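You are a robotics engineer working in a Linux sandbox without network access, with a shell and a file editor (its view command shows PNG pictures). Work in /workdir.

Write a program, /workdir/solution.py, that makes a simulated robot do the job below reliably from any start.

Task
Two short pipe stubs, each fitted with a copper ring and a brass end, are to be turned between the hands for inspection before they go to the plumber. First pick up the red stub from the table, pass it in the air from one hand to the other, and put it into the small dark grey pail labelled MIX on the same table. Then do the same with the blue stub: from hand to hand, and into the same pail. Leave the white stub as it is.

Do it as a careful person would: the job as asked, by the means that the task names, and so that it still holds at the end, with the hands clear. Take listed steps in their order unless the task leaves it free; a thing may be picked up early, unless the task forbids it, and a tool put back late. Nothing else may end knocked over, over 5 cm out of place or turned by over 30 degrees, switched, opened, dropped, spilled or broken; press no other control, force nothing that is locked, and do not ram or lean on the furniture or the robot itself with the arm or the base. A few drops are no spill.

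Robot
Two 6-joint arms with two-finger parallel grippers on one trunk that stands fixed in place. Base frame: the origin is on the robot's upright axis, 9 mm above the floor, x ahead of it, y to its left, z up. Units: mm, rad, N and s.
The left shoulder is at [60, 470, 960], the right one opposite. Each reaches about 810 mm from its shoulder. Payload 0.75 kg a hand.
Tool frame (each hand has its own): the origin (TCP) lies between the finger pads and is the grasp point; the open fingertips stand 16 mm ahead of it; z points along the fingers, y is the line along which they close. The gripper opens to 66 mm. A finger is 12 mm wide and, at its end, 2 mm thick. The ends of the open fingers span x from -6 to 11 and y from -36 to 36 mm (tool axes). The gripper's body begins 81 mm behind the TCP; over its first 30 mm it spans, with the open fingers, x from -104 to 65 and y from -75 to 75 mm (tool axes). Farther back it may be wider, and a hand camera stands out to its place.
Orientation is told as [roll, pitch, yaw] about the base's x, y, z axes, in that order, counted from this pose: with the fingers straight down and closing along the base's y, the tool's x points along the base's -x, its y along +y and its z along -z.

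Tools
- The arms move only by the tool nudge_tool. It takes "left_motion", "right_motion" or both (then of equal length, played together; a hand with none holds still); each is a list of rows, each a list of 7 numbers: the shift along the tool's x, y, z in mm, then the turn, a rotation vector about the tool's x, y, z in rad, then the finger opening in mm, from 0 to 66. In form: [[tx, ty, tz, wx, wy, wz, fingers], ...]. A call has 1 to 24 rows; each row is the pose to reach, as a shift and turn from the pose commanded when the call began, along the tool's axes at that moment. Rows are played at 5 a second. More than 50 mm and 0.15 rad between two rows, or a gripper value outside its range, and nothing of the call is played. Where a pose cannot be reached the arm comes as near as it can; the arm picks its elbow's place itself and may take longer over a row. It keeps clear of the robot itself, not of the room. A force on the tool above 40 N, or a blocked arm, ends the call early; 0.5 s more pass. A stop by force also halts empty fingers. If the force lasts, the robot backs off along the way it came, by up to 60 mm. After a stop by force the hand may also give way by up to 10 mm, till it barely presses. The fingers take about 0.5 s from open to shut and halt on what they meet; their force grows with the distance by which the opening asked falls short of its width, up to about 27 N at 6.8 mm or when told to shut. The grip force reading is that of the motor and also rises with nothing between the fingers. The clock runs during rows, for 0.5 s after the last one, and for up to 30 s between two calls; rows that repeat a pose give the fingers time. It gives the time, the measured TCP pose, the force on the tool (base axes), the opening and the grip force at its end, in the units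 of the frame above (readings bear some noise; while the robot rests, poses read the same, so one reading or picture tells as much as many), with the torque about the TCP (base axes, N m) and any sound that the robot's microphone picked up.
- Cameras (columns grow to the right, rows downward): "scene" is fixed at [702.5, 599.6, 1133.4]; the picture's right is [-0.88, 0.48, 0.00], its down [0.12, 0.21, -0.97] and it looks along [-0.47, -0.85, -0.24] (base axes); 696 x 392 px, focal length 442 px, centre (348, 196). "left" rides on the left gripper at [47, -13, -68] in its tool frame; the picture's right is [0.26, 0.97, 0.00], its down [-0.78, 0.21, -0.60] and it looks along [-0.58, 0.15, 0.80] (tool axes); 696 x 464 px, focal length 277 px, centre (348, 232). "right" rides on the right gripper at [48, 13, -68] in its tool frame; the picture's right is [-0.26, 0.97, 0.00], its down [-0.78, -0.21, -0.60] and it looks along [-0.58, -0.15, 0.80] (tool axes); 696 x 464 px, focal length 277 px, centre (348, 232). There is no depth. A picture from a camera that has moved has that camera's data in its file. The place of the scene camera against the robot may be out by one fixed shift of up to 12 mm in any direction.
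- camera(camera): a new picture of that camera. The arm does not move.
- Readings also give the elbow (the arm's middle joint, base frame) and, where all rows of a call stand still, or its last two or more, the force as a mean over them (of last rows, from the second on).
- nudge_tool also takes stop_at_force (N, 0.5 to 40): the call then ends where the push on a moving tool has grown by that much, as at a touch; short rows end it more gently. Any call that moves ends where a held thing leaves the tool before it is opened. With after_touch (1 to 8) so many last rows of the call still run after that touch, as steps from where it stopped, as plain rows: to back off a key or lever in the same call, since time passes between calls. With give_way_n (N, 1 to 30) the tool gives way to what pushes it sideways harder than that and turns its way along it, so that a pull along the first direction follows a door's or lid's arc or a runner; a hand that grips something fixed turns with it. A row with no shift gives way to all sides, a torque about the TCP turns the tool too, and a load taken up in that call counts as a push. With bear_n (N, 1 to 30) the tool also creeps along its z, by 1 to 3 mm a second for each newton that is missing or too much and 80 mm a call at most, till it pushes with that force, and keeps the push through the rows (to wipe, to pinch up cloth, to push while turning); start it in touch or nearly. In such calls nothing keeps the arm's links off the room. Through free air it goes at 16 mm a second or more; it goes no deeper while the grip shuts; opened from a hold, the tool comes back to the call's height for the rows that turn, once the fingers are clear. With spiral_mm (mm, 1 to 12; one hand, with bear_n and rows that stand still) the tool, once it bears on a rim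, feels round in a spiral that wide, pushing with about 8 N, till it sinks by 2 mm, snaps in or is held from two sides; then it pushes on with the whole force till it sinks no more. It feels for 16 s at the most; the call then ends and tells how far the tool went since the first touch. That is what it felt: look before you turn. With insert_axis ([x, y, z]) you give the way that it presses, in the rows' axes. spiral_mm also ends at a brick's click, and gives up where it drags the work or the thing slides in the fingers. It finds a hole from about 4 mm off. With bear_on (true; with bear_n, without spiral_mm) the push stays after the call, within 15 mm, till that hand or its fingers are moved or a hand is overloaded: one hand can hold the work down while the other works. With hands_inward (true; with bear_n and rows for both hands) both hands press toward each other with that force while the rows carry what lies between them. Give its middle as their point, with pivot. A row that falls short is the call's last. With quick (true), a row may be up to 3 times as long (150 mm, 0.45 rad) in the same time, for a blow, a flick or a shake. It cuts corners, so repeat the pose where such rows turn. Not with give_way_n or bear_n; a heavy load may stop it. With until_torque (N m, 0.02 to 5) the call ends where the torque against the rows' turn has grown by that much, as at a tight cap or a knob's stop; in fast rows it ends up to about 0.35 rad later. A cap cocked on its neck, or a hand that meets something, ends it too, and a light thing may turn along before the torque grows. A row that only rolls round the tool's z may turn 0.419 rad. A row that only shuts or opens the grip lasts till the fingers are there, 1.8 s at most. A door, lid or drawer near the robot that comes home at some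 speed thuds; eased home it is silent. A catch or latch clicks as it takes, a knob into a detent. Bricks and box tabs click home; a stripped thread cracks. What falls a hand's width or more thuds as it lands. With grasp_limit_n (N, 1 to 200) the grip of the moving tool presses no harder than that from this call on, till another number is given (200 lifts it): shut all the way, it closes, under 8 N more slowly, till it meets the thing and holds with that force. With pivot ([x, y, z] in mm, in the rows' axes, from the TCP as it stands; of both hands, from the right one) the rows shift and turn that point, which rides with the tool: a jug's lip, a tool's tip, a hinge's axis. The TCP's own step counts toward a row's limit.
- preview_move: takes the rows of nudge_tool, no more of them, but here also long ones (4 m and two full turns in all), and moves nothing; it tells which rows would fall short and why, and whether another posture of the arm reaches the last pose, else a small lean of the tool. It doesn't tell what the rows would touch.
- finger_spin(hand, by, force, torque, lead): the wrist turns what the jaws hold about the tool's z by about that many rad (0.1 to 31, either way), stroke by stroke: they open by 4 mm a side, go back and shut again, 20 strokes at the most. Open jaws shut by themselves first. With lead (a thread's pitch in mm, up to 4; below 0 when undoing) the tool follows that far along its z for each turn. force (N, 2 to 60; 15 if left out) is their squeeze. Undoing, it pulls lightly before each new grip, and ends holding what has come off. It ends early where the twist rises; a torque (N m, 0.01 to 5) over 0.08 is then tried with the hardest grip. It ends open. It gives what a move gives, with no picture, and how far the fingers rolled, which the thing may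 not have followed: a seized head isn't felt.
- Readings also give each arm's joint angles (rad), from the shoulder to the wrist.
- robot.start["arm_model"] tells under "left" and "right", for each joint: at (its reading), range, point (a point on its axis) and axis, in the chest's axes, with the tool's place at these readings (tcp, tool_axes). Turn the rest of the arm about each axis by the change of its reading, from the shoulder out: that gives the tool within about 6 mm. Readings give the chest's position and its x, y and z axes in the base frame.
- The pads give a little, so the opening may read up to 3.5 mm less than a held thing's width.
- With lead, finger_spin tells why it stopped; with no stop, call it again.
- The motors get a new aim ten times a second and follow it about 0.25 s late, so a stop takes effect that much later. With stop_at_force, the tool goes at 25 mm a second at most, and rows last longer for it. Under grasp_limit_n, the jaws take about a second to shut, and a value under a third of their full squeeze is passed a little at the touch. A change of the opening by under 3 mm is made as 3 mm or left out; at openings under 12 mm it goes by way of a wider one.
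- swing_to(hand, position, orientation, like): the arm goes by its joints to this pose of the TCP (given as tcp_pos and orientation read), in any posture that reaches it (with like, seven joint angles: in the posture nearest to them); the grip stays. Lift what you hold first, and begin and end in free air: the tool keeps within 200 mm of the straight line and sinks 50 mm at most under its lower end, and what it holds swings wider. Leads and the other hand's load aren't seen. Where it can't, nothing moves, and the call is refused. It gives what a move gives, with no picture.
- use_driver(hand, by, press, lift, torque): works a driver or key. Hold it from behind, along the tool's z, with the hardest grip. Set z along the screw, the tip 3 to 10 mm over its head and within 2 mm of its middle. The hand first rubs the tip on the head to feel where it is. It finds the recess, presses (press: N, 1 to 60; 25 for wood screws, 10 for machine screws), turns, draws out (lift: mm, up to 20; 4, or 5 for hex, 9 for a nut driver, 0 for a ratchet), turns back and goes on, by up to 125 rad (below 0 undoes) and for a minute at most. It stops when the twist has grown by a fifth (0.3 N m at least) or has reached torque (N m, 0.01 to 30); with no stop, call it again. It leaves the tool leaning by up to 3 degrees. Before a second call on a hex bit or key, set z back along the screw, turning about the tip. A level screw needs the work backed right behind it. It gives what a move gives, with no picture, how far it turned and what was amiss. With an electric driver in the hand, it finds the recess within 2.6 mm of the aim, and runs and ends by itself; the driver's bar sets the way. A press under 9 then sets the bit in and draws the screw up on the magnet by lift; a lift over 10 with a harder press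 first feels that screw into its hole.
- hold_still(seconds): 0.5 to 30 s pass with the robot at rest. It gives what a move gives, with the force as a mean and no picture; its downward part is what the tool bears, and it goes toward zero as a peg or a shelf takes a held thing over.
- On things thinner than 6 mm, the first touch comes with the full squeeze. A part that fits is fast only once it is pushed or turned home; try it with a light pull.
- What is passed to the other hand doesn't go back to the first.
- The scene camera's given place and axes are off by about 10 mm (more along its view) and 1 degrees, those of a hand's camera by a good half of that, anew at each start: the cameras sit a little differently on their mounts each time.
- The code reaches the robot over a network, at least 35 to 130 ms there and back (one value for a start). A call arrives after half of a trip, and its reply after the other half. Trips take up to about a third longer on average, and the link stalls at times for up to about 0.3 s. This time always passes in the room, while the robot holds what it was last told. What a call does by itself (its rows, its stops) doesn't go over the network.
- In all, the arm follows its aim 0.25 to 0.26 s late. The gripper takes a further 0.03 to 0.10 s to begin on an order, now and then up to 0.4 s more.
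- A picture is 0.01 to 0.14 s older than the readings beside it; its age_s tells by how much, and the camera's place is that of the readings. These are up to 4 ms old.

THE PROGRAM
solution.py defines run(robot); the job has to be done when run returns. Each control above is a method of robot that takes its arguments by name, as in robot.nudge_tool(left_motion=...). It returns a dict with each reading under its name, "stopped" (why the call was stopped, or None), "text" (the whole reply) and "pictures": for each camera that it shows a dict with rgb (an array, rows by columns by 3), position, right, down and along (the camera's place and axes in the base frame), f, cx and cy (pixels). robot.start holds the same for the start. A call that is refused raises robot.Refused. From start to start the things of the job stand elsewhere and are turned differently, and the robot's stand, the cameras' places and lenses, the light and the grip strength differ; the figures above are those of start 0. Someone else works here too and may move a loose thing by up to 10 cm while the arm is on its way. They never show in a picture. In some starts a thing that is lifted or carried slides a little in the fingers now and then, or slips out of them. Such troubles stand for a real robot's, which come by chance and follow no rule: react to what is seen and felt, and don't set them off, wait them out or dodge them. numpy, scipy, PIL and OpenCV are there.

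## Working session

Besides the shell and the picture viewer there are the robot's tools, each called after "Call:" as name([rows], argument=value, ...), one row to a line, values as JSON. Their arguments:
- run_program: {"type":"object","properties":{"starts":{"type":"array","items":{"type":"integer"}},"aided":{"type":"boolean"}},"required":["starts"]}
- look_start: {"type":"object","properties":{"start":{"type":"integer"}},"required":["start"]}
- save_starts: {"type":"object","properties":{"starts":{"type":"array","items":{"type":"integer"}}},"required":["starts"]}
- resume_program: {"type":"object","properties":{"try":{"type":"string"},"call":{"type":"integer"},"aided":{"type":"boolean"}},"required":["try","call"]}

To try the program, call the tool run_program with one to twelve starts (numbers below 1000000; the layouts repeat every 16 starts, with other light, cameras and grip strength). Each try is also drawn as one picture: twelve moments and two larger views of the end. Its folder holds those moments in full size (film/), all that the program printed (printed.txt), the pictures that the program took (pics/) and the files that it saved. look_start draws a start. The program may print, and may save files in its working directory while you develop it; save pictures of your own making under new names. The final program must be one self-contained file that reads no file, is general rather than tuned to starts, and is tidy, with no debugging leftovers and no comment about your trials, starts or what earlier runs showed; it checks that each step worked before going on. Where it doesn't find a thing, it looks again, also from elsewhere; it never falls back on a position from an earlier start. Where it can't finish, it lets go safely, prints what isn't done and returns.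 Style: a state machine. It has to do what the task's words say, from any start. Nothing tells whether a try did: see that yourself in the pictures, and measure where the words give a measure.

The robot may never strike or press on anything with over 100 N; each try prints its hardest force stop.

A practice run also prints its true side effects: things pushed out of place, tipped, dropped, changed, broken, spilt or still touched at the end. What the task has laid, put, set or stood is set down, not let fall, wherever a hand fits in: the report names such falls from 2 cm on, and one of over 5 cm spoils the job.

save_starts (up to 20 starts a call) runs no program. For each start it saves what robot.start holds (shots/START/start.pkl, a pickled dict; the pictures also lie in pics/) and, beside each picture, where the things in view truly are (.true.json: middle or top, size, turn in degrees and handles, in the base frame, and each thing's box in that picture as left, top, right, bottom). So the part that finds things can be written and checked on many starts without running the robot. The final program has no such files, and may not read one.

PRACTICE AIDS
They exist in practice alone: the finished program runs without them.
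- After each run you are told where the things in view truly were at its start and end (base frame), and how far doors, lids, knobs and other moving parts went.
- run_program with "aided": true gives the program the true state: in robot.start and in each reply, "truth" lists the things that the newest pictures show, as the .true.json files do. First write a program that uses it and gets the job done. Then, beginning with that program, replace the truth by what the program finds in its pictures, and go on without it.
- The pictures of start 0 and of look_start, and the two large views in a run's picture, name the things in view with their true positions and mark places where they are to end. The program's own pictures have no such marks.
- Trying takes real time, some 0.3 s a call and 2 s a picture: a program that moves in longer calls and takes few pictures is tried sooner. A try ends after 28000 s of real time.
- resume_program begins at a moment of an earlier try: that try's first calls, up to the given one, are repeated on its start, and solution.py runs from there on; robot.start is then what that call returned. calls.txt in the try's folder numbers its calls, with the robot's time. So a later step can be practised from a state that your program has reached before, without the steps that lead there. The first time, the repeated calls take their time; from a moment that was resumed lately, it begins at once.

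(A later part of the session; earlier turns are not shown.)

```bash
cd /workdir/dev; cat src/55_choose.py; cat src/50_plan.py
```

```text
# ---------------------------------------------------------------- choosing poses

Choice = namedtuple("Choice", "cost plan")
# Where along a stub the fingers close, how far the hand leans to the open end, and which way it faces.
Way = namedtuple("Way", "along pitch flipped")
# The tool's pose in the stub's frame, the opening with which it gets there, and from how far back.
Grip = namedtuple("Grip", "way tool opening approach")
Handover = namedtuple("Handover", "giving taking")
Placing = namedtuple("Placing", "above down")
TIP_GAP, STAND_OFF = 3.0, 70.0
TAKING_OPENING, PLACING_OPENING = 44.0, 30.0


def cheapest(options, complete=lambda plan: (0, plan)):
    """The best of (cost, plan) pairs; complete(plan) gives a further cost and the full plan."""
    best = Choice(np.inf, None)
    for cost, plan in sorted(options, key=lambda option: option[0]):
        if cost >= best.cost:
            break
        further, full = complete(plan)
        if cost + further < best.cost:
            best = Choice(cost + further, full)
    return best


def degrees(first, last, step):
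    return np.radians(np.arange(first, last + 1, step))


def grip_pose(way, depth, roll=0.0):
    """The tool in the stub's frame, with its fingertips depth beyond the stub's axis."""
    axes = rot_x(roll) @ rot_y(way.pitch) @ FINGERS_DOWN @ rot_z(np.pi * way.flipped)
    return Pose(np.array([way.along, 0, 0]) - axes @ (FINGERTIP - depth * UP), axes)


def facing(arm, target, tilt, bank, spin, spot):
    """A pose, tilted outward from the shoulder, that has the target at spot in its frame."""
    outward = unit((target - arm.shoulder) * [1, 1, 0])
    axes = axes_along(outward, UP) @ rot_y(-tilt) @ rot_x(bank) @ rot_z(spin) @ FINGERS_DOWN
    return Pose(target - axes @ spot, axes)


def plan_lookout(arm, table, load, target):
    """A pose from which the hand's camera looks down at a point of the table, as steeply as can be."""
    options = []
    for tilt, spin, ahead, distance in itertools.product(degrees(0, 48, 12), degrees(-150, 150, 30),
                                                         (10, 60, 140), (270, 320)):
        pose = facing(arm, target, tilt, 0, spin, np.array([-ahead, 0, distance]))
        slant = angle_between(pose.to_base(arm.mount.p) - target, UP)
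        if table.headroom(pose.to_base(load)) > 10:
            options.append((arm.strain(pose, arm.joints) + 12 * slant ** 2 + distance / 25, pose))
    return cheapest(options).plan


def approach_cost(table, colour, tool, grip):
    """How crowded the hand's way down to a stub is."""
    hand = hand_points(grip.opening)
    points = np.vstack([tool.advanced(-back).to_base(hand) for back in np.arange(0, grip.approach, 30)])
    points = points[table.headroom(points[:, None]) < 0]
    return (crowding(table.pail_gap(points), 4, 20) + crowding(table.room_gap(points), 6, 25)
            + crowding(tool.to_base(HAND_BODY)[:, 2].min() - table.level, 8, 25)
            + crowding(table.stubs_gap(points, but=colour), -4, 6))


def plan_pick(arm, table, colour, ways):
    """The best grip on a stub on the table, in one of the ways that are given with their costs."""
    stub = table.stubs[colour]
    options = []
    for (cost, way), opening in itertools.product(ways, (46, 40, 34)):
        most = 8 if way.along < BLOCK_HALF else 24
        for roll in degrees(0, 330, 30) if is_standing(stub) else degrees(-most, most, 8):
            tool = stub @ grip_pose(way, 0, roll)
            steepness, fingers = -tool.R[2, 2], tool.to_base(finger_points(opening))
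            if steepness < 0.45:
                continue
            depth = min((fingers[:, 2].min() - table.level - TIP_GAP) / steepness, 9.0)
            approach = max(depth - table.headroom(fingers) / steepness, STAND_OFF)
            reach = max(arm.strain(tool.advanced(d)) for d in (depth, depth - approach))
            options.append((cost + reach + 10 * tool.R[2, 1] ** 2 + ((46 - opening) / 9) ** 2
                            + 0.5 * crowding(depth, 0.5, 6),
                            Grip(way, grip_pose(way, depth, roll), opening, approach)))
    return cheapest(options, lambda grip: (approach_cost(table, colour, stub @ grip.tool, grip), grip))


def ways_to_pass_on():
    """Grips on the brass block or the ring; they leave the open end to the other hand."""
    ring = (RING_START + RING_END) / 2
    kinds = ((0.0, 0.0, False), (1.5, ring, False), (4.0, ring, True), (6.0, 0.0, True))
    return [(cost + 3 * pitch ** 2, Way(along, pitch, flipped))
            for cost, along, flipped in kinds for pitch in degrees(-45, 45, 15)]


def ways_to_place(arm, table, leave_room):
    """Grips near the open end, with what it would cost to put the stub into the pail that way."""
    ways = [Way(PIPE_END - 15, pitch, flipped) for pitch in degrees(0, 60, 15) for flipped in (False, True)]
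    return [(plan_placing(arm, table, grip_pose(way, 5).inverse(), leave_room).cost, way) for way in ways]


def plan_taking(arm, table, leave_room):
    """The second hand's grip: on the open end, and as nearly along the pipe as the pail allows."""
    grips = [(cost, grip_pose(Way(PIPE_END - 17, np.radians(pitch), False), 4))
             for cost, pitch in ((0, 68), (2, 56), (4, 44), (10, 30))]
    return cheapest(grips, lambda tool: (plan_placing(arm, table, tool.inverse(), leave_room).cost, tool))


def free_spots(table):
    """Points of the table near the work area, with a cost for lying near the pail or the white stub."""
    spots = []
    for shift in grid(range(-80, 41, 30), range(-120, 161, 40)):
        spot = np.r_[WORK_AREA + shift, table.level]
        white = stub_gap(table.stubs["white"], spot[None]) if "white" in table.stubs else np.inf
        spots.append(((np.hypot(*shift) / 90) ** 2 + 0.4 * crowding(white, -20, 110)
                      + crowding(table.pail_gap(spot[None]), 25, 90)
                      + crowding(table.clutter_gap(spot[None]), 0, 90), spot))
    return sorted(spots, key=lambda option: option[0])


def plan_handover(giver, taker, table, held, end_grip):
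    """The giver's pose and the taker's grip for passing a stub, low over a free part of the table."""
    rolls = [Pose(np.zeros(3), rot_x(roll)) for roll in degrees(0, 330, 30)]
    giving, taking = [roll @ held.inverse() for roll in rolls], [roll @ end_grip for roll in rolls]
    hand = hand_points(TAKING_OPENING)
    swept = np.vstack([hand, hand - STAND_OFF * UP])
    meeting = [crowding(cloud_gap(giving[0].to_base(swept), tool.to_base(swept)), 12, 45)
               for tool in taking]
    reaching = np.array([0.9, 0.5, 1.3, 0.0, 0.9, 0.0])

    def cost_of(arm, stub, tool):
        pose = stub @ tool
        cost = arm.strain(pose, reaching)
        if cost > 9 or table.headroom(pose.to_base(swept)) < 0:
            return np.inf
        pipe = stub.to_base(PIPE_MIDDLE)
        sight = pipe - pose.to_base(arm.mount.p)
        backdrop = pipe + sight * (pipe[2] - table.level) / max(-sight[2], 1)
        return (cost + arm.strain(pose.advanced(-STAND_OFF))
                + (3 if arm is taker else 1) * ramp(table.clutter_gap(backdrop[None]), 80, 0))

    def complete(middle):
        options = []
        for lean, heading in itertools.product(degrees(15, 75, 15), degrees(0, 330, 30)):
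            axes = rot_z(heading) @ rot_y(lean - np.pi / 2)
            stub = Pose(middle - RING_END * axes[:, 0], axes)
            gives = [cost_of(giver, stub, tool) for tool in giving]
            if min(gives) < np.inf and table.headroom(stub.to_base(stub_points())) > 0:
                takes = [cost_of(taker, stub, tool) for tool in taking]
                options += [(lean ** 2 + gives[i] + takes[j] + meeting[j - i], (stub, i, j))
                            for i, j in itertools.product(range(len(rolls)), repeat=2)]
        cost, best = cheapest(options)
        return cost, best and Handover(best[0] @ giving[best[1]], taking[best[2] - best[1]])

    return cheapest([(cost + height / 30, spot + height * UP) for cost, spot in free_spots(table)[:6]
                     for height in (195, 215)], complete).plan


def free_end(held):
    """In the tool's frame: the middle of the block's face, on which the stub is stood."""
    return held.to_base([-BLOCK_HALF, 0, 0])


def plan_placing(arm, table, held, leave_room):
    """Poses above the pail and down in it that stand a held stub on its floor.

    To leave room for another one, the stub goes well off centre and away from the robot.
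    """
    frame = axes_along((arm.shoulder - table.pail.p) * [1, 1, 0], UP)
    end, stub = free_end(held), held.to_base(stub_points())
    load = np.vstack([stub, hand_points(PLACING_OPENING)])
    feet = grid(range(-36, 37, 9), range(-36, 37, 9), [0])
    feet = feet[np.linalg.norm(feet, axis=1) < 41]
    in_the_way = crowding(np.linalg.norm(feet, axis=1), 0, 30) + 3 * ramp(feet[:, 0], 27, -27) ** 2

    def tightness(poses, shifts):
        points = np.vstack([pose.to_base(load) for pose in poses])
        points = points[table.headroom(points[:, None]) < 0] + shifts[..., None, :]
        return (crowding(table.pail_gap(points, hollow=True), 2, 15)
                + crowding(table.stubs_gap(points), -4, 16))

    def with_above(down):
        options = []
        for lean, inward in itertools.product(degrees(0, 16, 8), (0, 20, 40)):
            axes = turn(lean * frame[:, 1]) @ down.R
            above = Pose(down.to_base(end) + inward * frame[:, 0] - axes @ end, axes)
            above = above.shifted(-table.headroom(above.to_base(load)) * UP)
            options.append((0.5 * arm.strain(above) + lean + inward / 100, above))
        return cheapest(options, lambda above: (
            tightness([between(above, down, t) for t in np.arange(1, 6) / 6], np.zeros(3)),
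            Placing(above, down)))

    def with_foot(tool):
        costs = tightness([tool], feet) + leave_room * in_the_way
        options = [(costs[i] + 0.5 * arm.strain(tool.shifted(feet[i])), tool.shifted(feet[i]))
                   for i in np.flatnonzero(costs < np.inf)]
        return cheapest(sorted(options, key=lambda option: option[0])[:3], with_above)

    options = []
    for lean, bank, spin in itertools.product(degrees(-56, 32, 8), degrees(-36, 36, 12),
                                              degrees(0, 330, 30)):
        axes = frame @ turn([-bank, lean, 0]) @ rot_z(spin) @ UPRIGHT @ held.R.T
        lowest = np.r_[(axes @ end)[:2], (stub @ axes[2]).min()]
        tool = Pose(table.pail.p + PAIL_FLOOR * UP - lowest, axes)
        if axes[2, 2] < -0.3 and arm.joints_for(tool.shifted(20 * frame[:, 0])) is not None:
            cost = 4 * min(np.hypot(lean, bank), 0.5) + 2 * (lean ** 2 + bank ** 2)
            options += [(cost + penalty, tool.shifted(short * UP))
                        for short, penalty in ((0, 0), (6, 3), (12, 7), (30, 25))]
    return cheapest(options, with_foot)


def plan_putting_back(arm, table, held):
    """A pose in which a held stub lies or stands on a free part of the table."""
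    axis = FINGERS_DOWN @ held.R[:, 0]
    resting = UP if axis[2] > 0.75 else unit(axis * [1, 1, 0])
    square = turn(unit(np.cross(axis, resting)) * angle_between(axis, resting)) @ FINGERS_DOWN
    load = np.vstack([held.to_base(stub_points()), hand_points(TAKING_OPENING)])
    options = []
    for (cost, spot), spin in itertools.product(free_spots(table), degrees(0, 330, 30)):
        axes = rot_z(spin) @ square
        pose = Pose(spot - (load @ axes[2]).min() * UP, axes)
        above = pose.shifted((PAIL_HEIGHT + RIM_CLEARANCE) * UP)
        options.append((cost + arm.strain(pose) + arm.strain(above, arm.joints),
                        Placing(above, pose)))

    def complete(placing):
        points = placing.down.to_base(load)
        gap = min(table.pail_gap(points) - 10, table.room_gap(points), table.stubs_gap(points))
        return crowding(gap, 5, 40), placing

    return cheapest(options, complete).plan


def plan_rise(arm, table, load):
    """The pose above the pail's height to which a hand that is low among the things rises."""
    start = arm.pose
    outward = unit((start.p - arm.shoulder) * [1, 1, 0])
    options = []
    for x, y, lean in grid(np.arange(-2, 3) / 5, np.arange(-2, 3) / 5, (0, 0.15, 0.3)):
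        top = Pose(start.p, turn(lean * np.cross(outward, UP)) @ start.R)
        top = top.shifted(-table.headroom(top.to_base(load)) * np.array([x, y, 1]))
        options.append((0.5 * arm.strain(top) + 10 * (x ** 2 + y ** 2) + 4 * lean, top))

    def complete(top):
        points = np.vstack([between(start, top, t).to_base(load) for t in (0.2, 0.4, 0.6, 0.8)])
        gap = min(table.pail_gap(points, hollow=True), table.room_gap(points))
        return 3 * crowding(gap, -40, 20), top

    return cheapest(options, complete).plan


def plan_route(arm, table, load, goal, other):
    """Postures by which the arm gets to the goal above the things and clear of the other hand."""
    start, end = arm.joints, arm.joints_for(goal)
    if end is None:
        return None
    other_hand = other.pose.to_base(hand_points(other.width))

    def raised(joints, height):
        lift = np.array([0, -1.3, 0.6, 0, 0.7, 0]) / 560
        return [np.clip(joints + height * lift, JOINT_LOW, JOINT_HIGH)] if height else []

    def gap_at(joints):
        points = arm.pose_at(joints).to_base(load)
        return min(table.headroom(points) + RIM_CLEARANCE, 0.6 * cloud_gap(other_hand, points))

    at_ends = min(gap_at(start), gap_at(end))

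    def complete(route):
        corners = [start, *route]
        gap = min(gap_at(q) for a, b in zip(corners, corners[1:]) for q in arm.arc(a, b))
        return crowding(gap, min(6, at_ends - 8), min(RIM_CLEARANCE, at_ends)), route

    return cheapest([((up + down) / 80, raised(start, up) + raised(end, down) + [end])
                     for up, down in itertools.product((0, 40, 90, 160), repeat=2)], complete).plan


# ---------------------------------------------------------------- keeping clear

# The hand behind its fingers as boxes in the tool frame: rail, camera, motor, housing, wrist.
HAND_BOXES = (((-26, -75, -104), (26, 75, -79)), ((26, -26, -92), (66, 26, -66)),
              ((-35, -18, -135), (20, 18, -104)), ((-104, -24, -140), (-35, 24, -92)),
              ((-38, -38, -225), (38, 38, -135)))
PLATFORM_FRONT, PLATFORM_TOP = 195.0, 836.0
CLUTTER_HEIGHT, RIM_CLEARANCE = 100.0, 20.0


def box_surface(low, high):
    points = grid(*[np.linspace(a, b, int((b - a) / 13) + 2) for a, b in zip(low, high)])
    return points[((points == low) | (points == high)).any(axis=1)]


HAND_BODY = np.vstack([box_surface(*box) for box in HAND_BOXES])


@functools.cache
def finger_points(width):
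    rising = FINGER_SECTIONS[::-1]
    heights = np.r_[np.arange(16.5, -15, -4.5), np.arange(-15, -80, -7)]
    sections = np.column_stack([heights] + [np.interp(heights, rising[:, 0], column)
                                            for column in rising.T[1:]])
    corners = np.vstack([finger_corners(side, width, sections) for side in (-1, 1)])
    return np.vstack([corners.reshape(-1, 3), corners[:, 1::2].mean(axis=1)])


def hand_points(width):
    return np.vstack([HAND_BODY, finger_points(round(width))])


@functools.cache
def stub_points():
    around = np.arange(8) * np.pi / 4
    hoops = [[x, radius * np.cos(a), radius * np.sin(a)] for start, end, radius, _ in stub_cylinders()
             for x in np.linspace(start, end, int((end - start) / 12) + 2) for a in around]
    return np.vstack([hoops, grid(*[[1 - BLOCK_HALF, BLOCK_HALF - 1]] * 3)])


def corner_gap(a, b):
    """Signed distance from the corner region in which both a and b are negative."""
    return np.hypot(np.maximum(a, 0), np.maximum(b, 0)) + np.minimum(np.maximum(a, b), 0)


def stub_gap(stub, points):
    local = stub.to_local(points)
    outside = np.abs(local) - BLOCK_HALF
    gaps = corner_gap(outside[..., 0], corner_gap(outside[..., 1], outside[..., 2]))
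    off_axis = np.hypot(local[..., 1], local[..., 2])
    for start, end, radius, _ in stub_cylinders():
        along = np.maximum(start - local[..., 0], local[..., 0] - end)
        gaps = np.minimum(gaps, corner_gap(along, off_axis - radius))
    return gaps.min(axis=-1)


def cloud_gap(cloud, points):
    return float(min(KDTree(cloud).query(points, distance_upper_bound=60)[0].min(), 60))


def crowding(gap, least, ample):
    """The cost of passing an obstacle with this gap."""
    return np.where(gap < least, np.inf, 10 * ramp(gap, ample, least) ** 2)


class Table:
    """What is known of the table and the things on it."""

    def __init__(self, level):
        self.level = level
        self.pail = None
        self.stubs = {}
        self.clutter = None

    def headroom(self, points):
        """How far the points are above the height at which they clear the pail wherever it stands."""
        return points[..., 2].min(axis=-1) - self.level - PAIL_HEIGHT - RIM_CLEARANCE

    def is_in_pail(self, stub):
        return np.linalg.norm((stub.p - self.pail.p)[:2]) < PAIL_FOOT_RADIUS

    def move_pail(self, foot):
        for colour, stub in self.stubs.items():
            if self.is_in_pail(stub):
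                self.stubs[colour] = stub.shifted(foot - self.pail.p)
        self.pail = Pose(foot, np.eye(3))

    def map_clutter(self, views):
        """Marks the ground that strongly coloured, bulky things cover in all views of it."""
        xs, ys = np.arange(150, 800, 10), np.arange(-400, 600, 10)
        cells = grid(xs, ys, [self.level])
        bare, covered = np.zeros(len(cells)), np.zeros(len(cells))
        for view in views:
            pixels = view.project(cells)
            lit = view.is_free(pixels) & (sample(view.value, pixels) > 45)
            coloured = np.abs(sample(view.chroma, pixels)).sum(axis=1) > 0.6
            bare += lit & ~coloured
            covered += lit & coloured
        taken = (covered > bare).reshape(len(xs), len(ys)).astype(np.uint8)
        taken = cv2.morphologyEx(taken, cv2.MORPH_OPEN, np.ones((5, 5), np.uint8))
        gaps = 10 * cv2.distanceTransform(1 - taken, cv2.DIST_L2, 5) - 8
        self.clutter = (np.minimum(gaps, 1000).T.copy(), cells[0, :2])

    def pail_gap(self, points, hollow=False):
        local = points - self.pail.p
        flare = (PAIL_RIM_RADIUS - PAIL_FOOT_RADIUS) * ramp(local[..., 2], 0, PAIL_HEIGHT)
        outside = np.hypot(local[..., 0], local[..., 1]) - PAIL_FOOT_RADIUS - flare
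        if hollow:
            outside = np.maximum(outside, -outside - PAIL_WALL)
        return corner_gap(outside, local[..., 2] - PAIL_HEIGHT).min(axis=-1)

    def clutter_gap(self, points):
        gaps, corner = self.clutter
        beside = sample(gaps, (points[..., :2] - corner) / 10)
        return corner_gap(beside, points[..., 2] - self.level - CLUTTER_HEIGHT).min(axis=-1)

    def room_gap(self, points):
        """The gap to the robot's own platform and to the clutter."""
        platform = corner_gap(points[..., 0] - PLATFORM_FRONT, points[..., 2] - PLATFORM_TOP)
        return np.minimum(platform.min(axis=-1), self.clutter_gap(points))

    def stubs_gap(self, points, but=None):
        gaps = [stub_gap(stub, points) for colour, stub in self.stubs.items() if colour != but]
        return functools.reduce(np.minimum, gaps, 1000.0)
```

```bash
cd /workdir/dev; cat src/00_head.py src/10_geom.py src/40_arm.py
```

```text
"""Pass the red and then the blue pipe stub from hand to hand and set each down in the pail.

Units are mm, rad and N. A pose is a point and a rotation matrix, in the base frame unless
said otherwise.
"""
import enum
import functools
import itertools
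import math
from collections import namedtuple

import cv2
import numpy as np
from scipy.spatial import KDTree
from scipy.spatial.transform import Rotation

HANDS = ("left", "right")
UP = np.array([0.0, 0.0, 1.0])
FINGERS_DOWN = np.diag([-1.0, 1.0, -1.0])

# A stub's frame sits in the middle of its brass block; x runs to the open end of the pipe.
BLOCK_HALF, BLOCK_ROUNDING = 11.0, 3.5
NECK_RADIUS = 6.7
PIPE_START, PIPE_END, PIPE_RADIUS = 31.0, 102.0, 8.0
RING_START, RING_END, RING_RADIUS = 37.0, 47.5, 11.0
PIPE_MIDDLE = np.array([(RING_END + PIPE_END) / 2, 0.0, 0.0])
UPRIGHT = np.array([[0.0, 0.0, -1.0], [0.0, 1.0, 0.0], [1.0, 0.0, 0.0]])

PAIL_HEIGHT, PAIL_RIM_RADIUS, PAIL_FOOT_RADIUS = 125.0, 72.0, 61.0
PAIL_WALL, PAIL_FLOOR = 4.0, 5.0

# The middle of the ground that both hands reach, and a first guess at a work table's height.
WORK_AREA, USUAL_LEVEL = np.array([390.0, 0.0]), 760.0

WIDE_OPEN = 66.0
FINGERTIP = np.array([2.3, 0.0, 16.5])
PAD = np.array([2.3, 0.0, 11.0])


# ---------------------------------------------------------------- geometry

class Pose(namedtuple("Pose", "p R")):
    def __matmul__(self, other):
        return Pose(self.p + self.R @ other.p, self.R @ other.R)

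    def inverse(self):
        return Pose(-self.R.T @ self.p, self.R.T)

    def to_base(self, points):
        return np.asarray(points, float) @ self.R.T + self.p

    def to_local(self, points):
        return (np.asarray(points, float) - self.p) @ self.R

    def shifted(self, shift):
        return Pose(self.p + shift, self.R)

    def advanced(self, distance):
        return self.shifted(distance * self.R[:, 2])


def unit(v):
    return v / np.maximum(np.linalg.norm(v, axis=-1, keepdims=True), 1e-9)


def turn(vector):
    return cv2.Rodrigues(np.asarray(vector, float))[0]


def turn_vector(matrix):
    return Rotation.from_matrix(matrix).as_rotvec()


def rot_x(angle):
    c, s = math.cos(angle), math.sin(angle)
    return np.array([[1, 0, 0], [0, c, -s], [0, s, c]])


def rot_y(angle):
    c, s = math.cos(angle), math.sin(angle)
    return np.array([[c, 0, s], [0, 1, 0], [-s, 0, c]])


def rot_z(angle):
    c, s = math.cos(angle), math.sin(angle)
    return np.array([[c, -s, 0], [s, c, 0], [0, 0, 1]])


def angle_between(a, b):
    return float(np.arccos(np.clip(unit(a) @ unit(b), -1, 1)))


def axes_along(x_axis, z_hint):
    """Axes with the given x and with z as near to the hint as can be."""
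    x = unit(x_axis)
    y = unit(np.cross(z_hint, x))
    return np.column_stack([x, y, np.cross(x, y)])


def between(start, goal, share):
    swing = turn_vector(start.R.T @ goal.R)
    return Pose(start.p + share * (goal.p - start.p), start.R @ turn(share * swing))


def grid(*ranges):
    return np.stack(np.meshgrid(*ranges, indexing="ij"), -1).reshape(-1, len(ranges)).astype(float)


def robust_step(residuals, weights, prior, size, scale):
    """One Gauss-Newton step from zero; gives the step and its covariance."""
    zero, probes = np.zeros(size), 1e-4 * np.eye(size)
    r, s = residuals(zero), prior(zero)
    jr = np.column_stack([residuals(d) - r for d in probes]) / 1e-4
    js = np.column_stack([prior(d) - s for d in probes]) / 1e-4
    w = weights / (1 + (r / scale) ** 2) ** 2
    covariance = np.linalg.inv(jr.T @ (jr * w[:, None]) + js.T @ js + 1e-6 * np.eye(size))
    return -covariance @ (jr.T @ (w * r) + js.T @ s), covariance


# ---------------------------------------------------------------- the arms

UPPER_ARM, UPPER_ARM_CRANK, FOREARM, WRIST_TO_TCP = 305.85, 0.19595, 300.0, 199.74
JOINT_LOW = np.array([-0.3, -0.9, 0.5, -1.7, 0.25, -2.95])
JOINT_HIGH = np.array([1.7, 1.17, 2.7, 1.7, 2.1, 2.95])
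JOINT_EASE = np.array([0.2, 0.15, 0.31, 0.7, 0.45, 0.35])
# A nearly straight elbow reads its own friction as an overload, so it is turned slowly and
# kept bent by this much, and by more once the arm has been stopped.
ELBOW_RESERVE, WARY_ELBOW_RESERVE = 0.21, 0.32
JOINT_FRICTION = np.array([3.5, 17.5, 7.5, 3.0, 4.5, 3.0]) / 1000
MOST_SAG = 0.025
# Out of the other arm's way, with the camera on the work area.
WATCHING_POSTURE = np.array([0.9, -0.44, 1.86, 0.0, 1.29, 0.0])
# The length of one row.
FAST, SLOW = 28.0, 11.0


class Trouble(Exception):
    """A step didn't go as planned."""


class Link:
    """The robot and its latest readings."""

    def __init__(self, robot):
        self.robot = robot
        self.readings = robot.start

    def nudge(self, hand, rows):
        try:
            self.readings = self.robot.nudge_tool(**{hand + "_motion": rows})
        except self.robot.Refused as refusal:
            raise Trouble(f"a move of the {hand} hand was refused: {refusal}") from refusal
        return self.readings

    def picture(self, camera):
        return self.robot.camera(camera=camera)["pictures"][camera]


def camera_pose(picture):
    axes = np.column_stack([picture["right"], picture["down"], picture["along"]])
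    return Pose(np.array(picture["position"], float), Rotation.from_matrix(axes).as_matrix())


class Arm:
    """One arm with its gripper and camera. Its joints and poses are true ones, not as read."""

    def __init__(self, link, name):
        self.link, self.name = link, name
        self.mirror = 1 if name == "right" else -1
        self.shoulder = np.array([60.0, -470.0 * self.mirror, 960.0])
        self.joint_offset = np.zeros(6)
        self.opening = WIDE_OPEN
        self.table_colour = np.array([0.12, 0.2])
        angles = link.readings[name + "_orientation"]
        read = Pose(np.array(link.readings[name + "_tcp_pos"]),
                    Rotation.from_euler("xyz", angles).as_matrix() @ FINGERS_DOWN)
        self.mount = self.given_mount = read.inverse() @ camera_pose(link.readings["pictures"][name])
        self.command = self.read_joints
        self.sag = np.zeros(6)
        self.heading = np.zeros(6)
        self.elbow_reserve = ELBOW_RESERVE

    @property
    def read_joints(self):
        return np.delete(self.link.readings[self.name + "_joint angles"], 2)

    @property
    def joints(self):
        return self.read_joints + self.joint_offset

    @property
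    def pose(self):
        return self.pose_at(self.joints)

    @property
    def width(self):
        return self.link.readings[self.name + "_width"]

    @property
    def is_holding(self):
        return self.opening == 0 and self.width > 6

    def pose_at(self, q):
        plane = rot_z(self.mirror * q[0])
        upper, fore = plane @ rot_y(q[1] + UPPER_ARM_CRANK), plane @ rot_y(q[1] + q[2])
        hand = fore @ rot_z(self.mirror * q[3]) @ rot_y(q[4]) @ rot_z(self.mirror * q[5])
        reach = UPPER_ARM * upper + FOREARM * fore + WRIST_TO_TCP * hand
        return Pose(self.shoulder + reach[:, 2], hand)

    def joints_for(self, pose):
        wrist = pose.advanced(-WRIST_TO_TCP).p - self.shoulder
        cosine = (wrist @ wrist - UPPER_ARM ** 2 - FOREARM ** 2) / (2 * UPPER_ARM * FOREARM)
        if abs(cosine) > 1:
            return None
        bend, bearing = np.arccos(cosine), np.arctan2(wrist[1], wrist[0])
        lean = (np.arctan2(np.hypot(wrist[0], wrist[1]), wrist[2])
                - np.arctan2(FOREARM * np.sin(bend), UPPER_ARM + FOREARM * cosine))
        m = (rot_z(bearing) @ rot_y(lean + bend)).T @ pose.R
        q = np.array([bearing, lean - UPPER_ARM_CRANK, bend + UPPER_ARM_CRANK,
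                      np.arctan2(m[1, 2], m[0, 2]), np.arccos(np.clip(m[2, 2], -1, 1)),
                      np.arctan2(m[2, 1], -m[2, 0])])
        q[[0, 3, 5]] *= self.mirror
        return q if np.all((JOINT_LOW < q) & (q < JOINT_HIGH)) else None

    def strain(self, pose, start=None):
        """The cost of a pose: it grows near the joints' ends, and a little with the way from start."""
        q = self.joints_for(pose)
        low = JOINT_LOW + [0, 0, self.elbow_reserve, 0, 0, 0]
        room = np.zeros(6) if q is None else np.minimum(q - low, JOINT_HIGH - q)
        if room.min() < 0.06:
            return np.inf
        way = 0 if start is None else ((q - start) ** 2).sum()
        return float(6 * (ramp(room, JOINT_EASE, 0) ** 2).sum() + 0.15 * way)

    def view_of(self, picture, read_joints, width):
        tool = self.pose_at(read_joints + self.joint_offset)
        view = View(picture, tool @ self.mount)
        view.hide_fingers(tool, width)
        view.chroma -= self.table_colour
        return view

    def adjust_camera(self, shots, level):
        """Finds how the camera sits and renders colours, from (picture, read joints) pairs."""
        pictures = [picture for picture, _ in shots]
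        fits = [fit_camera_mount(some, self.width, self.given_mount) for some in (pictures, pictures[:1])]
        self.mount = max(fits, key=lambda fit: fit[1])[0]
        casts = [table_chroma(self.view_of(*shot, self.width), level) for shot in shots]
        self.table_colour += np.median([cast for cast in casts if cast is not None] or [0], axis=0)

    def shoot(self):
        return self.link.picture(self.name), self.read_joints

    def look(self):
        return self.view_of(*self.shoot(), self.width)

    def line_to(self, goal, pace):
        """The postures along a straight line of the TCP, one for each row."""
        start = self.pose
        swing = turn_vector(start.R.T @ goal.R)
        count = int(max(np.linalg.norm(goal.p - start.p), 220 * np.linalg.norm(swing)) / pace) + 1
        path = [self.joints_for(between(start, goal, t)) for t in np.arange(1, count + 1) / count]
        if any(q is None for q in path) or np.abs(np.diff([self.joints] + path, axis=0)).max() > 1:
            raise Trouble(f"the {self.name} hand can't reach {goal.p.round()} in a line")
        return path

    def arc(self, start, goal):
        """The postures along an even turn of all joints, one for each row."""
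        fine = np.linspace(start, goal, 13)
        poses = [self.pose_at(q) for q in fine]
        longest = max(max(np.linalg.norm(b.p - a.p), 220 * np.linalg.norm(b.R - a.R) / 2 ** 0.5)
                      for a, b in zip(poses, poses[1:]))
        return list(np.linspace(start, goal, int(12 * longest / FAST) + 2)[1:])

    def aims_for(self, path):
        """Joint commands that lead each joint by its sag and, the way it turns, by its friction."""
        aims, at, aim = [], self.joints, self.command
        for q in path:
            turning = np.abs(q - at) > 0.0015
            heading = np.where(turning, np.sign(q - at), self.heading)
            lead = self.sag + JOINT_FRICTION * heading - self.joint_offset
            if not aims:
                aims.append(np.where(turning, at + lead, aim))
            aim, at, self.heading = np.where(turning, q + lead, aim), np.where(turning, q, at), heading
            aims.append(aim)
        return aims + [aim]

    def play(self, aims):
        """Sends joint commands as rows; gives why they were stopped, or None."""
        steps = [self.command]
        for aim in aims:
            hop = self.pose_at(steps[-1]).inverse() @ self.pose_at(aim)
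            elbow = abs(aim[2] - steps[-1][2]) / np.interp(aim[2], (0.85, 1.3), (0.02, 0.15))
            count = int(max(np.linalg.norm(hop.p) / 45, np.linalg.norm(turn_vector(hop.R)) / 0.14, elbow))
            steps += list(np.linspace(steps[-1], aim, count + 2)[1:])
        for first in range(1, len(steps), 24):
            origin, chunk = self.pose_at(self.command).inverse(), steps[first:first + 24]
            moves = [origin @ self.pose_at(q) for q in chunk]
            reply = self.link.nudge(self.name, [np.r_[m.p, turn_vector(m.R), self.opening].tolist()
                                                for m in moves])
            self.command = chunk[-1]
            if reply["stopped"] or "out of reach" in reply["text"]:
                self.command, self.heading = self.read_joints, np.zeros(6)
                if "force" in (reply["stopped"] or ""):
                    self.elbow_reserve = WARY_ELBOW_RESERVE
                return reply["stopped"] or "it fell short"
        return None

    def follow(self, path):
        """Moves through the postures and learns from where it ends how much the joints sag."""
        before = self.read_joints
        stop = self.play(self.aims_for(path))
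        if stop or np.linalg.norm(self.pose.p - self.pose_at(path[-1]).p) > 25:
            raise Trouble(f"the {self.name} hand didn't get through: {stop or 'it is held up'}")
        sliding = (self.read_joints - before) * self.heading > 0.003
        lag = self.command - self.read_joints - self.sag
        excess = lag - np.clip(lag, -JOINT_FRICTION, JOINT_FRICTION)
        self.sag += np.where(sliding, 0.7 * (lag - JOINT_FRICTION * self.heading), excess)
        self.sag = np.clip(self.sag, -MOST_SAG, MOST_SAG)

    def slide_to(self, goal, pace=SLOW, within=None):
        """Moves in a straight line; with within, corrects until the TCP is that near the goal."""
        for _ in range(3):
            self.follow(self.line_to(goal, pace))
            miss = np.linalg.norm(self.pose.p - goal.p)
            if not within or miss < within:
                return
            if miss > within + 9:
                raise Trouble(f"the {self.name} hand is held up")

    def swing_through(self, postures):
        corners = [self.joints, *postures]
        self.follow([q for a, b in zip(corners, corners[1:]) for q in self.arc(a, b)])

    def set_opening(self, opening):
        self.opening = float(opening)
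        self.play([self.command] * 2)
```

```bash
cd /workdir/dev; cat src/30_stub.py; cat inject.py; cat tr.sh around.sh; ls ../runs | tail -20
```

```text
# ---------------------------------------------------------------- finding a stub

NOTHING, BRASS, PIPE, COPPER = range(4)
Sighting = namedtuple("Sighting", "pose merit doubt")


def place_doubt(covariance):
    return float(np.sqrt(np.linalg.eigvalsh(covariance[:3, :3])[-1]))


def stub_cylinders():
    return ((BLOCK_HALF - 1, PIPE_START, NECK_RADIUS, BRASS),
            (PIPE_START, PIPE_END, PIPE_RADIUS, PIPE),
            (RING_START, RING_END, RING_RADIUS, COPPER))


def material_maps(view, colour):
    """How much each pixel looks like each of a stub's materials."""
    a, b = view.chroma[..., 0], view.chroma[..., 1]
    if colour == "red":
        pipe = np.minimum(ramp(a - 1.2 * b, 0.3, 0.85), ramp(a, 0.1, 0.5))
    elif colour == "blue":
        pipe = ramp(-a - b, 0.55, 0.92)
    else:
        pipe = np.minimum(ramp(-a - b, 0.08, 0.22), ramp(-a - b, 0.7, 0.5))
        pipe *= ramp(view.value, 70, 110)
    if colour != "white":
        glare = ramp(-b, 0.05, 0.15) * ramp(view.value, 100, 130)
        enclosed = cv2.morphologyEx(pipe, cv2.MORPH_CLOSE, np.ones((33, 33), np.uint8))
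        pipe = np.maximum(pipe, np.minimum(glare, enclosed))
    brass = np.minimum(ramp(b, 0.08, 0.4), ramp(b - a, 0.0, 0.2)) * ramp(a, -0.35, -0.2)
    copper = np.minimum(ramp(a, 0.08, 0.3), ramp(a - 1.2 * b, 0.85, 0.3))
    copper = np.minimum(copper, ramp(b - a, 0.2, 0.0))
    return np.dstack([np.zeros_like(a), brass, pipe, copper]).astype(np.float32)


def stub_materials(view, pose, pixels):
    """The material that a stub in this pose shows at each pixel."""
    eye, rays = pose.to_local(view.pose.p), view.rays(pixels) @ pose.R + 1e-9
    half = BLOCK_HALF - 0.15 * BLOCK_ROUNDING
    planes = np.stack([(-half - eye) / rays, (half - eye) / rays])
    spans = [(planes.min(axis=0).max(axis=-1), planes.max(axis=0).min(axis=-1), BRASS)]
    square, dot = (rays[..., 1:] ** 2).sum(axis=-1), rays[..., 1:] @ eye[1:]
    for start, end, radius, material in stub_cylinders():
        root = np.sqrt(np.maximum(dot ** 2 - square * (eye[1:] @ eye[1:] - radius ** 2), 0))
        ends = np.stack([(start - eye[0]) / rays[..., 0], (end - eye[0]) / rays[..., 0]])
        spans.append((np.maximum((-dot - root) / square, ends.min(axis=0)),
                      np.minimum((-dot + root) / square, ends.max(axis=0)), material))
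    nearest, shown = np.full(square.shape, np.inf), np.full(square.shape, NOTHING)
    for enter, leave, material in spans:
        hit = (0 < enter) & (enter < leave) & (enter < nearest)
        nearest[hit], shown[hit] = enter[hit], material
    return shown


def stub_contours(eye):
    """Points and tangents of the lines that may bound a stub's parts, in the stub's frame."""
    points, tangents = [], []
    facing, distance = np.arctan2(eye[2], eye[1]), np.hypot(eye[1], eye[2])
    for start, end, radius, _ in stub_cylinders():
        spread = np.arccos(min(radius / distance, 1.0))
        for angle in (facing - spread, facing + spread):
            for x in np.arange(start + 2, end - 1, 3.0):
                points.append([x, radius * np.cos(angle), radius * np.sin(angle)])
                tangents.append([1, 0, 0])
    for x, radius in ((PIPE_END, PIPE_RADIUS), (PIPE_START, PIPE_RADIUS),
                      *itertools.product((RING_START, RING_END), (PIPE_RADIUS, RING_RADIUS))):
        for angle in facing + np.arange(20) * np.pi / 10:
            points.append([x, radius * np.cos(angle), radius * np.sin(angle)])
            tangents.append([0, -np.sin(angle), np.cos(angle)])
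    core = BLOCK_HALF - BLOCK_ROUNDING
    for axis, first, second in itertools.product(range(3), (-1, 1), (-1, 1)):
        along, u, v = np.roll(np.eye(3), axis, axis=0) * [[1], [first], [second]]
        if (eye @ u > core) != (eye @ v > core):
            sight = eye - core * (u + v)
            outward = unit(abs(sight @ v) * u + abs(sight @ u) * v)
            for t in np.linspace(-core, core, 5):
                points.append(core * (u + v) + BLOCK_ROUNDING * outward + t * along)
                tangents.append(along)
    return np.array(points), np.array(tangents, float)


def stub_edges(view, pose):
    """The contour points that show, their normals in the picture and the materials each side."""
    points, tangents = stub_contours(pose.to_local(view.pose.p))
    pixels = view.project(pose.to_base(points))
    normals = view.normals(pose.to_base(points), tangents @ pose.R.T)
    depth = view.pose.to_local(pose.to_base(points))[:, 2:]
    gap = np.where(points[:, :1] <= BLOCK_HALF, 2.0, 0.1) * view.f / np.maximum(depth, 20)
    before, after = stub_materials(view, pose, [pixels - gap * normals, pixels + gap * normals])
    keep = (before != after) & view.is_free(pixels)
    return points[keep], normals[keep], before[keep], after[keep]


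class StubSearch:
    """Fits the stub of one colour to a view. Spill is how much that colour beside it counts against."""

    def __init__(self, view, colour, spill=1.0):
        self.view, self.spill = view, spill
        self.maps = material_maps(view, colour)
        self.mask = (self.maps[..., PIPE] > 0.5).astype(np.uint8) & view.free
        # Glare and deep shade turn a coloured pipe grey, so grey counts less against it.
        grey = (view.tint() < 0.25) | (view.value < 35)
        self.against = np.where(grey & (colour != "white"), 0.4, 1.0)

    def patches(self, point, normal):
        """The two ends of each pipe-sized patch of the pipe's colour, laid on a plane."""
        count, labels, stats, _ = cv2.connectedComponentsWithStats(self.mask, connectivity=4)
        for label in range(1, count):
            if stats[label, cv2.CC_STAT_AREA] < 30:
                continue
            rows, columns = np.nonzero(labels == label)
            spots = self.view.on_plane(np.column_stack([columns, rows]), point, normal)
            middle = spots.mean(axis=0)
            axes = np.linalg.eigh(np.cov(spots.T))[1]
            low, high = np.percentile((spots - middle) @ axes, [0.5, 99.5], axis=0)
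            if 18 < high[2] - low[2] < 130 and 6 < high[1] - low[1] < 50:
                yield middle + low[2] * axes[:, 2], middle + high[2] * axes[:, 2]

    def merit(self, pose):
        """From 0 to 1: how well the picture's colours agree with a stub in this pose."""
        view = self.view
        box = pose.to_base(grid([-BLOCK_HALF, PIPE_END + 7], [-13, 13], [-13, 13]))
        if view.pose.to_local(box)[:, 2].max() < 20:
            return 0.0
        region = np.zeros_like(view.free)
        cv2.fillConvexPoly(region, cv2.convexHull(view.project(box).astype(np.int32)), 1)
        rows, columns = np.nonzero(region & view.free)
        stride = len(rows) // 2500 + 1
        rows, columns = rows[::stride], columns[::stride]
        shown = stub_materials(view, pose, np.column_stack([columns, rows]))
        likeness, lit = self.maps[rows, columns], view.value[rows, columns] > 60
        coloured, on_pipe = likeness[:, PIPE] > 0.4, shown == PIPE
        if on_pipe.sum() < 20:
            return 0.0
        hits, missed = (coloured & on_pipe).sum(), self.against[rows, columns][on_pipe & ~coloured].sum()
        overlap = hits / (hits + missed + self.spill * (coloured & ~on_pipe).sum())
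        metal = ((shown == BRASS) | (shown == COPPER)) & lit
        metal_found = (likeness[metal, shown[metal]] > 0.25).sum()
        return float(overlap * min(1.0, 0.2 + 1.6 * (metal_found + 4) / (metal.sum() + 10)))

    def refine(self, pose, belief, reaches):
        """Fits the stub's edges and gives a score and the sighting.

        belief(pose) gives the residuals of what is known beforehand.
        """
        def moved(d):
            spin = pose.R @ turn([0, d[3], d[4]])
            return Pose(pose.p + d[:3] + RING_END * (pose.R[:, 0] - spin[:, 0]), spin)

        def residuals(d):
            return ((view.project(moved(d).to_base(points)) - found) * normals).sum(axis=1)

        view, covariance = self.view, None
        for reach_mm in reaches:
            points, normals, before, after = stub_edges(view, pose)
            if len(points) < 15:
                return None
            depth = view.pose.to_local(pose.to_base(points.mean(axis=0)))[2]
            reach = np.clip(reach_mm * view.f / max(depth, 30), 2, 30)
            lines, offsets = view.scan_lines(view.project(pose.to_base(points)), normals, reach)
            likeness, rows = sample(self.maps, lines), np.arange(len(points))
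            found, rise = view.strongest_rise(likeness[rows, :, after] - likeness[rows, :, before],
                                              lines, offsets)
            found = view.sharpen(found, normals)
            weights = ramp(rise, 0.12, 0.4) / max(1.0, reach / 3) ** 2
            step, covariance = robust_step(residuals, weights, lambda d: belief(moved(d)), 5, 0.7 * reach)
            pose = moved(step)
        snug = ramp(rise, 0.12, 0.4) * ramp(np.abs(residuals(np.zeros(5))), 3, 1)
        seen = Sighting(pose, self.merit(pose), place_doubt(covariance))
        return seen.merit + 0.5 * snug.mean(), seen

    def best(self, guesses, belief, expected=None):
        """The best fit from the most promising guesses and from the expected pose."""
        starts = sorted(guesses, key=self.merit)[-4:] + ([expected] if expected else [])
        fits = [self.refine(pose, belief, (7, 6, 4, 3, 2, 1.5, 1, 1)) for pose in starts]
        if expected:
            fits.append(self.refine(expected, belief, (3, 3, 2, 1.5, 1, 1)))
        good = [fit for fit in fits if fit and fit[1].merit > 0.6]
        return max(good, key=lambda fit: fit[0])[1] if good else None


def guesses_from(near, far):
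    """Poses of a lying stub whose coloured patch runs from near the ring to far."""
    axes = axes_along(far - near, UP)
    return [Pose(far - (PIPE_END + 2) * axes[:, 0], axes), Pose(near - RING_END * axes[:, 0], axes)]


def find_lying_stub(view, colour, level, level_doubt, expected=None):
    """Looks for a stub anywhere on the table, whose top is at about this level."""
    search = StubSearch(view, colour)
    guesses = []
    for a, b in search.patches((level + 9) * UP, UP):
        if 100 < a[0] < 900 and abs(a[1]) < 600:
            guesses += guesses_from(a, b) + guesses_from(b, a)

    def belief(pose):
        return np.array([(pose.p[2] - level - BLOCK_HALF) / level_doubt,
                         (pose.R[2, 0] + 0.03) / 0.06])

    return search.best(guesses, belief, expected)


def find_standing_stub(view, colour, level):
    """Looks for a stub that has come to stand on its block."""
    search = StubSearch(view, colour)
    guesses = [Pose(np.r_[(a + b)[:2] / 2, level + BLOCK_HALF], UPRIGHT)
               for a, b in search.patches((level + BLOCK_HALF + PIPE_MIDDLE[0]) * UP, UP)]

    def belief(pose):
        return np.r_[(pose.p[2] - level - BLOCK_HALF) / 3, pose.R[:2, 0] / 0.02]

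    return search.best(guesses, belief)


def is_standing(stub):
    return stub.R[2, 0] > 0.7


def settled(stub, along, height=None):
    """A seen pose made to lie or stand squarely, keeping its heading and its point at along."""
    axes = UPRIGHT if is_standing(stub) else lying_axes(np.arctan2(stub.R[1, 0], stub.R[0, 0]))
    origin = stub.p + along * (stub.R[:, 0] - axes[:, 0])
    return Pose(origin if height is None else np.r_[origin[:2], height], axes)


def lying_axes(heading):
    return rot_z(heading) @ rot_y(0.033)


def stray(a, b):
    """How far the ends of a stub in one pose lie from those in another."""
    ends = [[0, 0, 0], [PIPE_END, 0, 0]]
    return float(np.linalg.norm(a.to_base(ends) - b.to_base(ends), axis=1).max())


def pinched(held):
    """A stub's pose in the tool's frame once the fingers have pushed it into their mid-plane."""
    return Pose(held.p * [1, 0, 1], axes_along(held.R[:, 0] * [1, 0, 1], held.R[:, 2] * [1, 0, 1]))


def find_held_stub(view, colour, tool, held, tool_doubt):
    """Looks for a stub that was last known at held in the tool's frame and may have slid since."""
    search = StubSearch(view, colour, spill=0.3)
    sights = [unit((a + b) / 2 - view.pose.p)
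              for a, b in search.patches((tool @ held).to_base(PIPE_MIDDLE), view.pose.R[:, 2])]
    guesses = []
    for angle in np.radians(np.arange(-96, 97, 8)):
        swung = tool @ Pose(PAD - rot_y(angle) @ PAD, rot_y(angle)) @ held
        guesses += [swung.shifted(slide * swung.R[:, 0]) for slide in (0, -10, 10)]
        offset = swung.to_base(PIPE_MIDDLE) - view.pose.p
        shifts = [(offset @ sight) * sight - offset for sight in sights]
        guesses += [swung.shifted(s) for s in shifts if np.linalg.norm(s) < 6 + 3 * tool_doubt]

    def belief(pose):
        now = tool.inverse() @ pose
        gripped = now.to_base(now.to_local(PAD) * [1, 0, 0])
        return np.r_[(gripped - PAD) / np.hypot([5, 1, 5], tool_doubt),
                     (now.to_local(PAD) - held.to_local(PAD))[0] / 20,
                     (now.R[:, 0] - held.R[:, 0]) / [0.5, 0.05, 0.5]]

    return search.best(guesses, belief, tool @ held)



# ======== fault injection, practice only
_done=set()
def _scen(j):
    k=int(abs(j.link.robot.start['left_tcp_pos'][0])*10)+len(j.waiting)*STEP
    return SCEN[k%len(SCEN)]
def _drop(j,arm): arm.set_opening(40); arm.set_opening(0)
def _hook(name,table):
    fn=getattr(Job,name)
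    def g(s):
        sc=_scen(s)
        if sc in table and s.colour not in _done:
            _done.add(s.colour); print('inject',sc); r=table[sc](s)
            if r: return r
        return fn(s)
    setattr(Job,name,g)
def _up(s): s.give_up(); return State.RECOVER
_hook('carry',{'A':lambda s:(s.park(s.giver),_drop(s,s.taker))[1],'C':_up})
_hook('take',{'B':lambda s:_drop(s,s.giver),'E':_up})
_hook('set_down',{'D':lambda s:_drop(s,s.taker)})
#!/bin/bash
# tr.sh RUN_START from to  (call numbers)
f=$(ls -d /workdir/runs/$(printf %03d ${1%_*})_*start${1#*_})/trace.txt
awk -v a=${2:-0} -v b=${3:-9999} '/^# /{n=$2} n>=a && n<=b' $f | sed -E "s/\.0([],])/\1/g; s/np.float64//g; s/ +/ /g; s/[()']//g; s/ 0\.[0-9]s$//; s/, / /g" | grep -v "None$" | cut -c1-260
#!/bin/bash
# around.sh RUN_START before after
bash /workdir/dev/tr.sh $1 | grep -B${2:-8} -A${3:-0} '^!!' | sed -E 's/mixi/M/; s/pipe //g; s/find_//' | cut -c1-170
007_start1
007_start10
007_start13
007_start8
008_start2
008_start23
008_start39
008_start55
009_start2
010_start11
010_start12
010_start14
010_start15
010_start7
010_start9
011_start0
011_start11
011_start3
011_start5
011_start6
```

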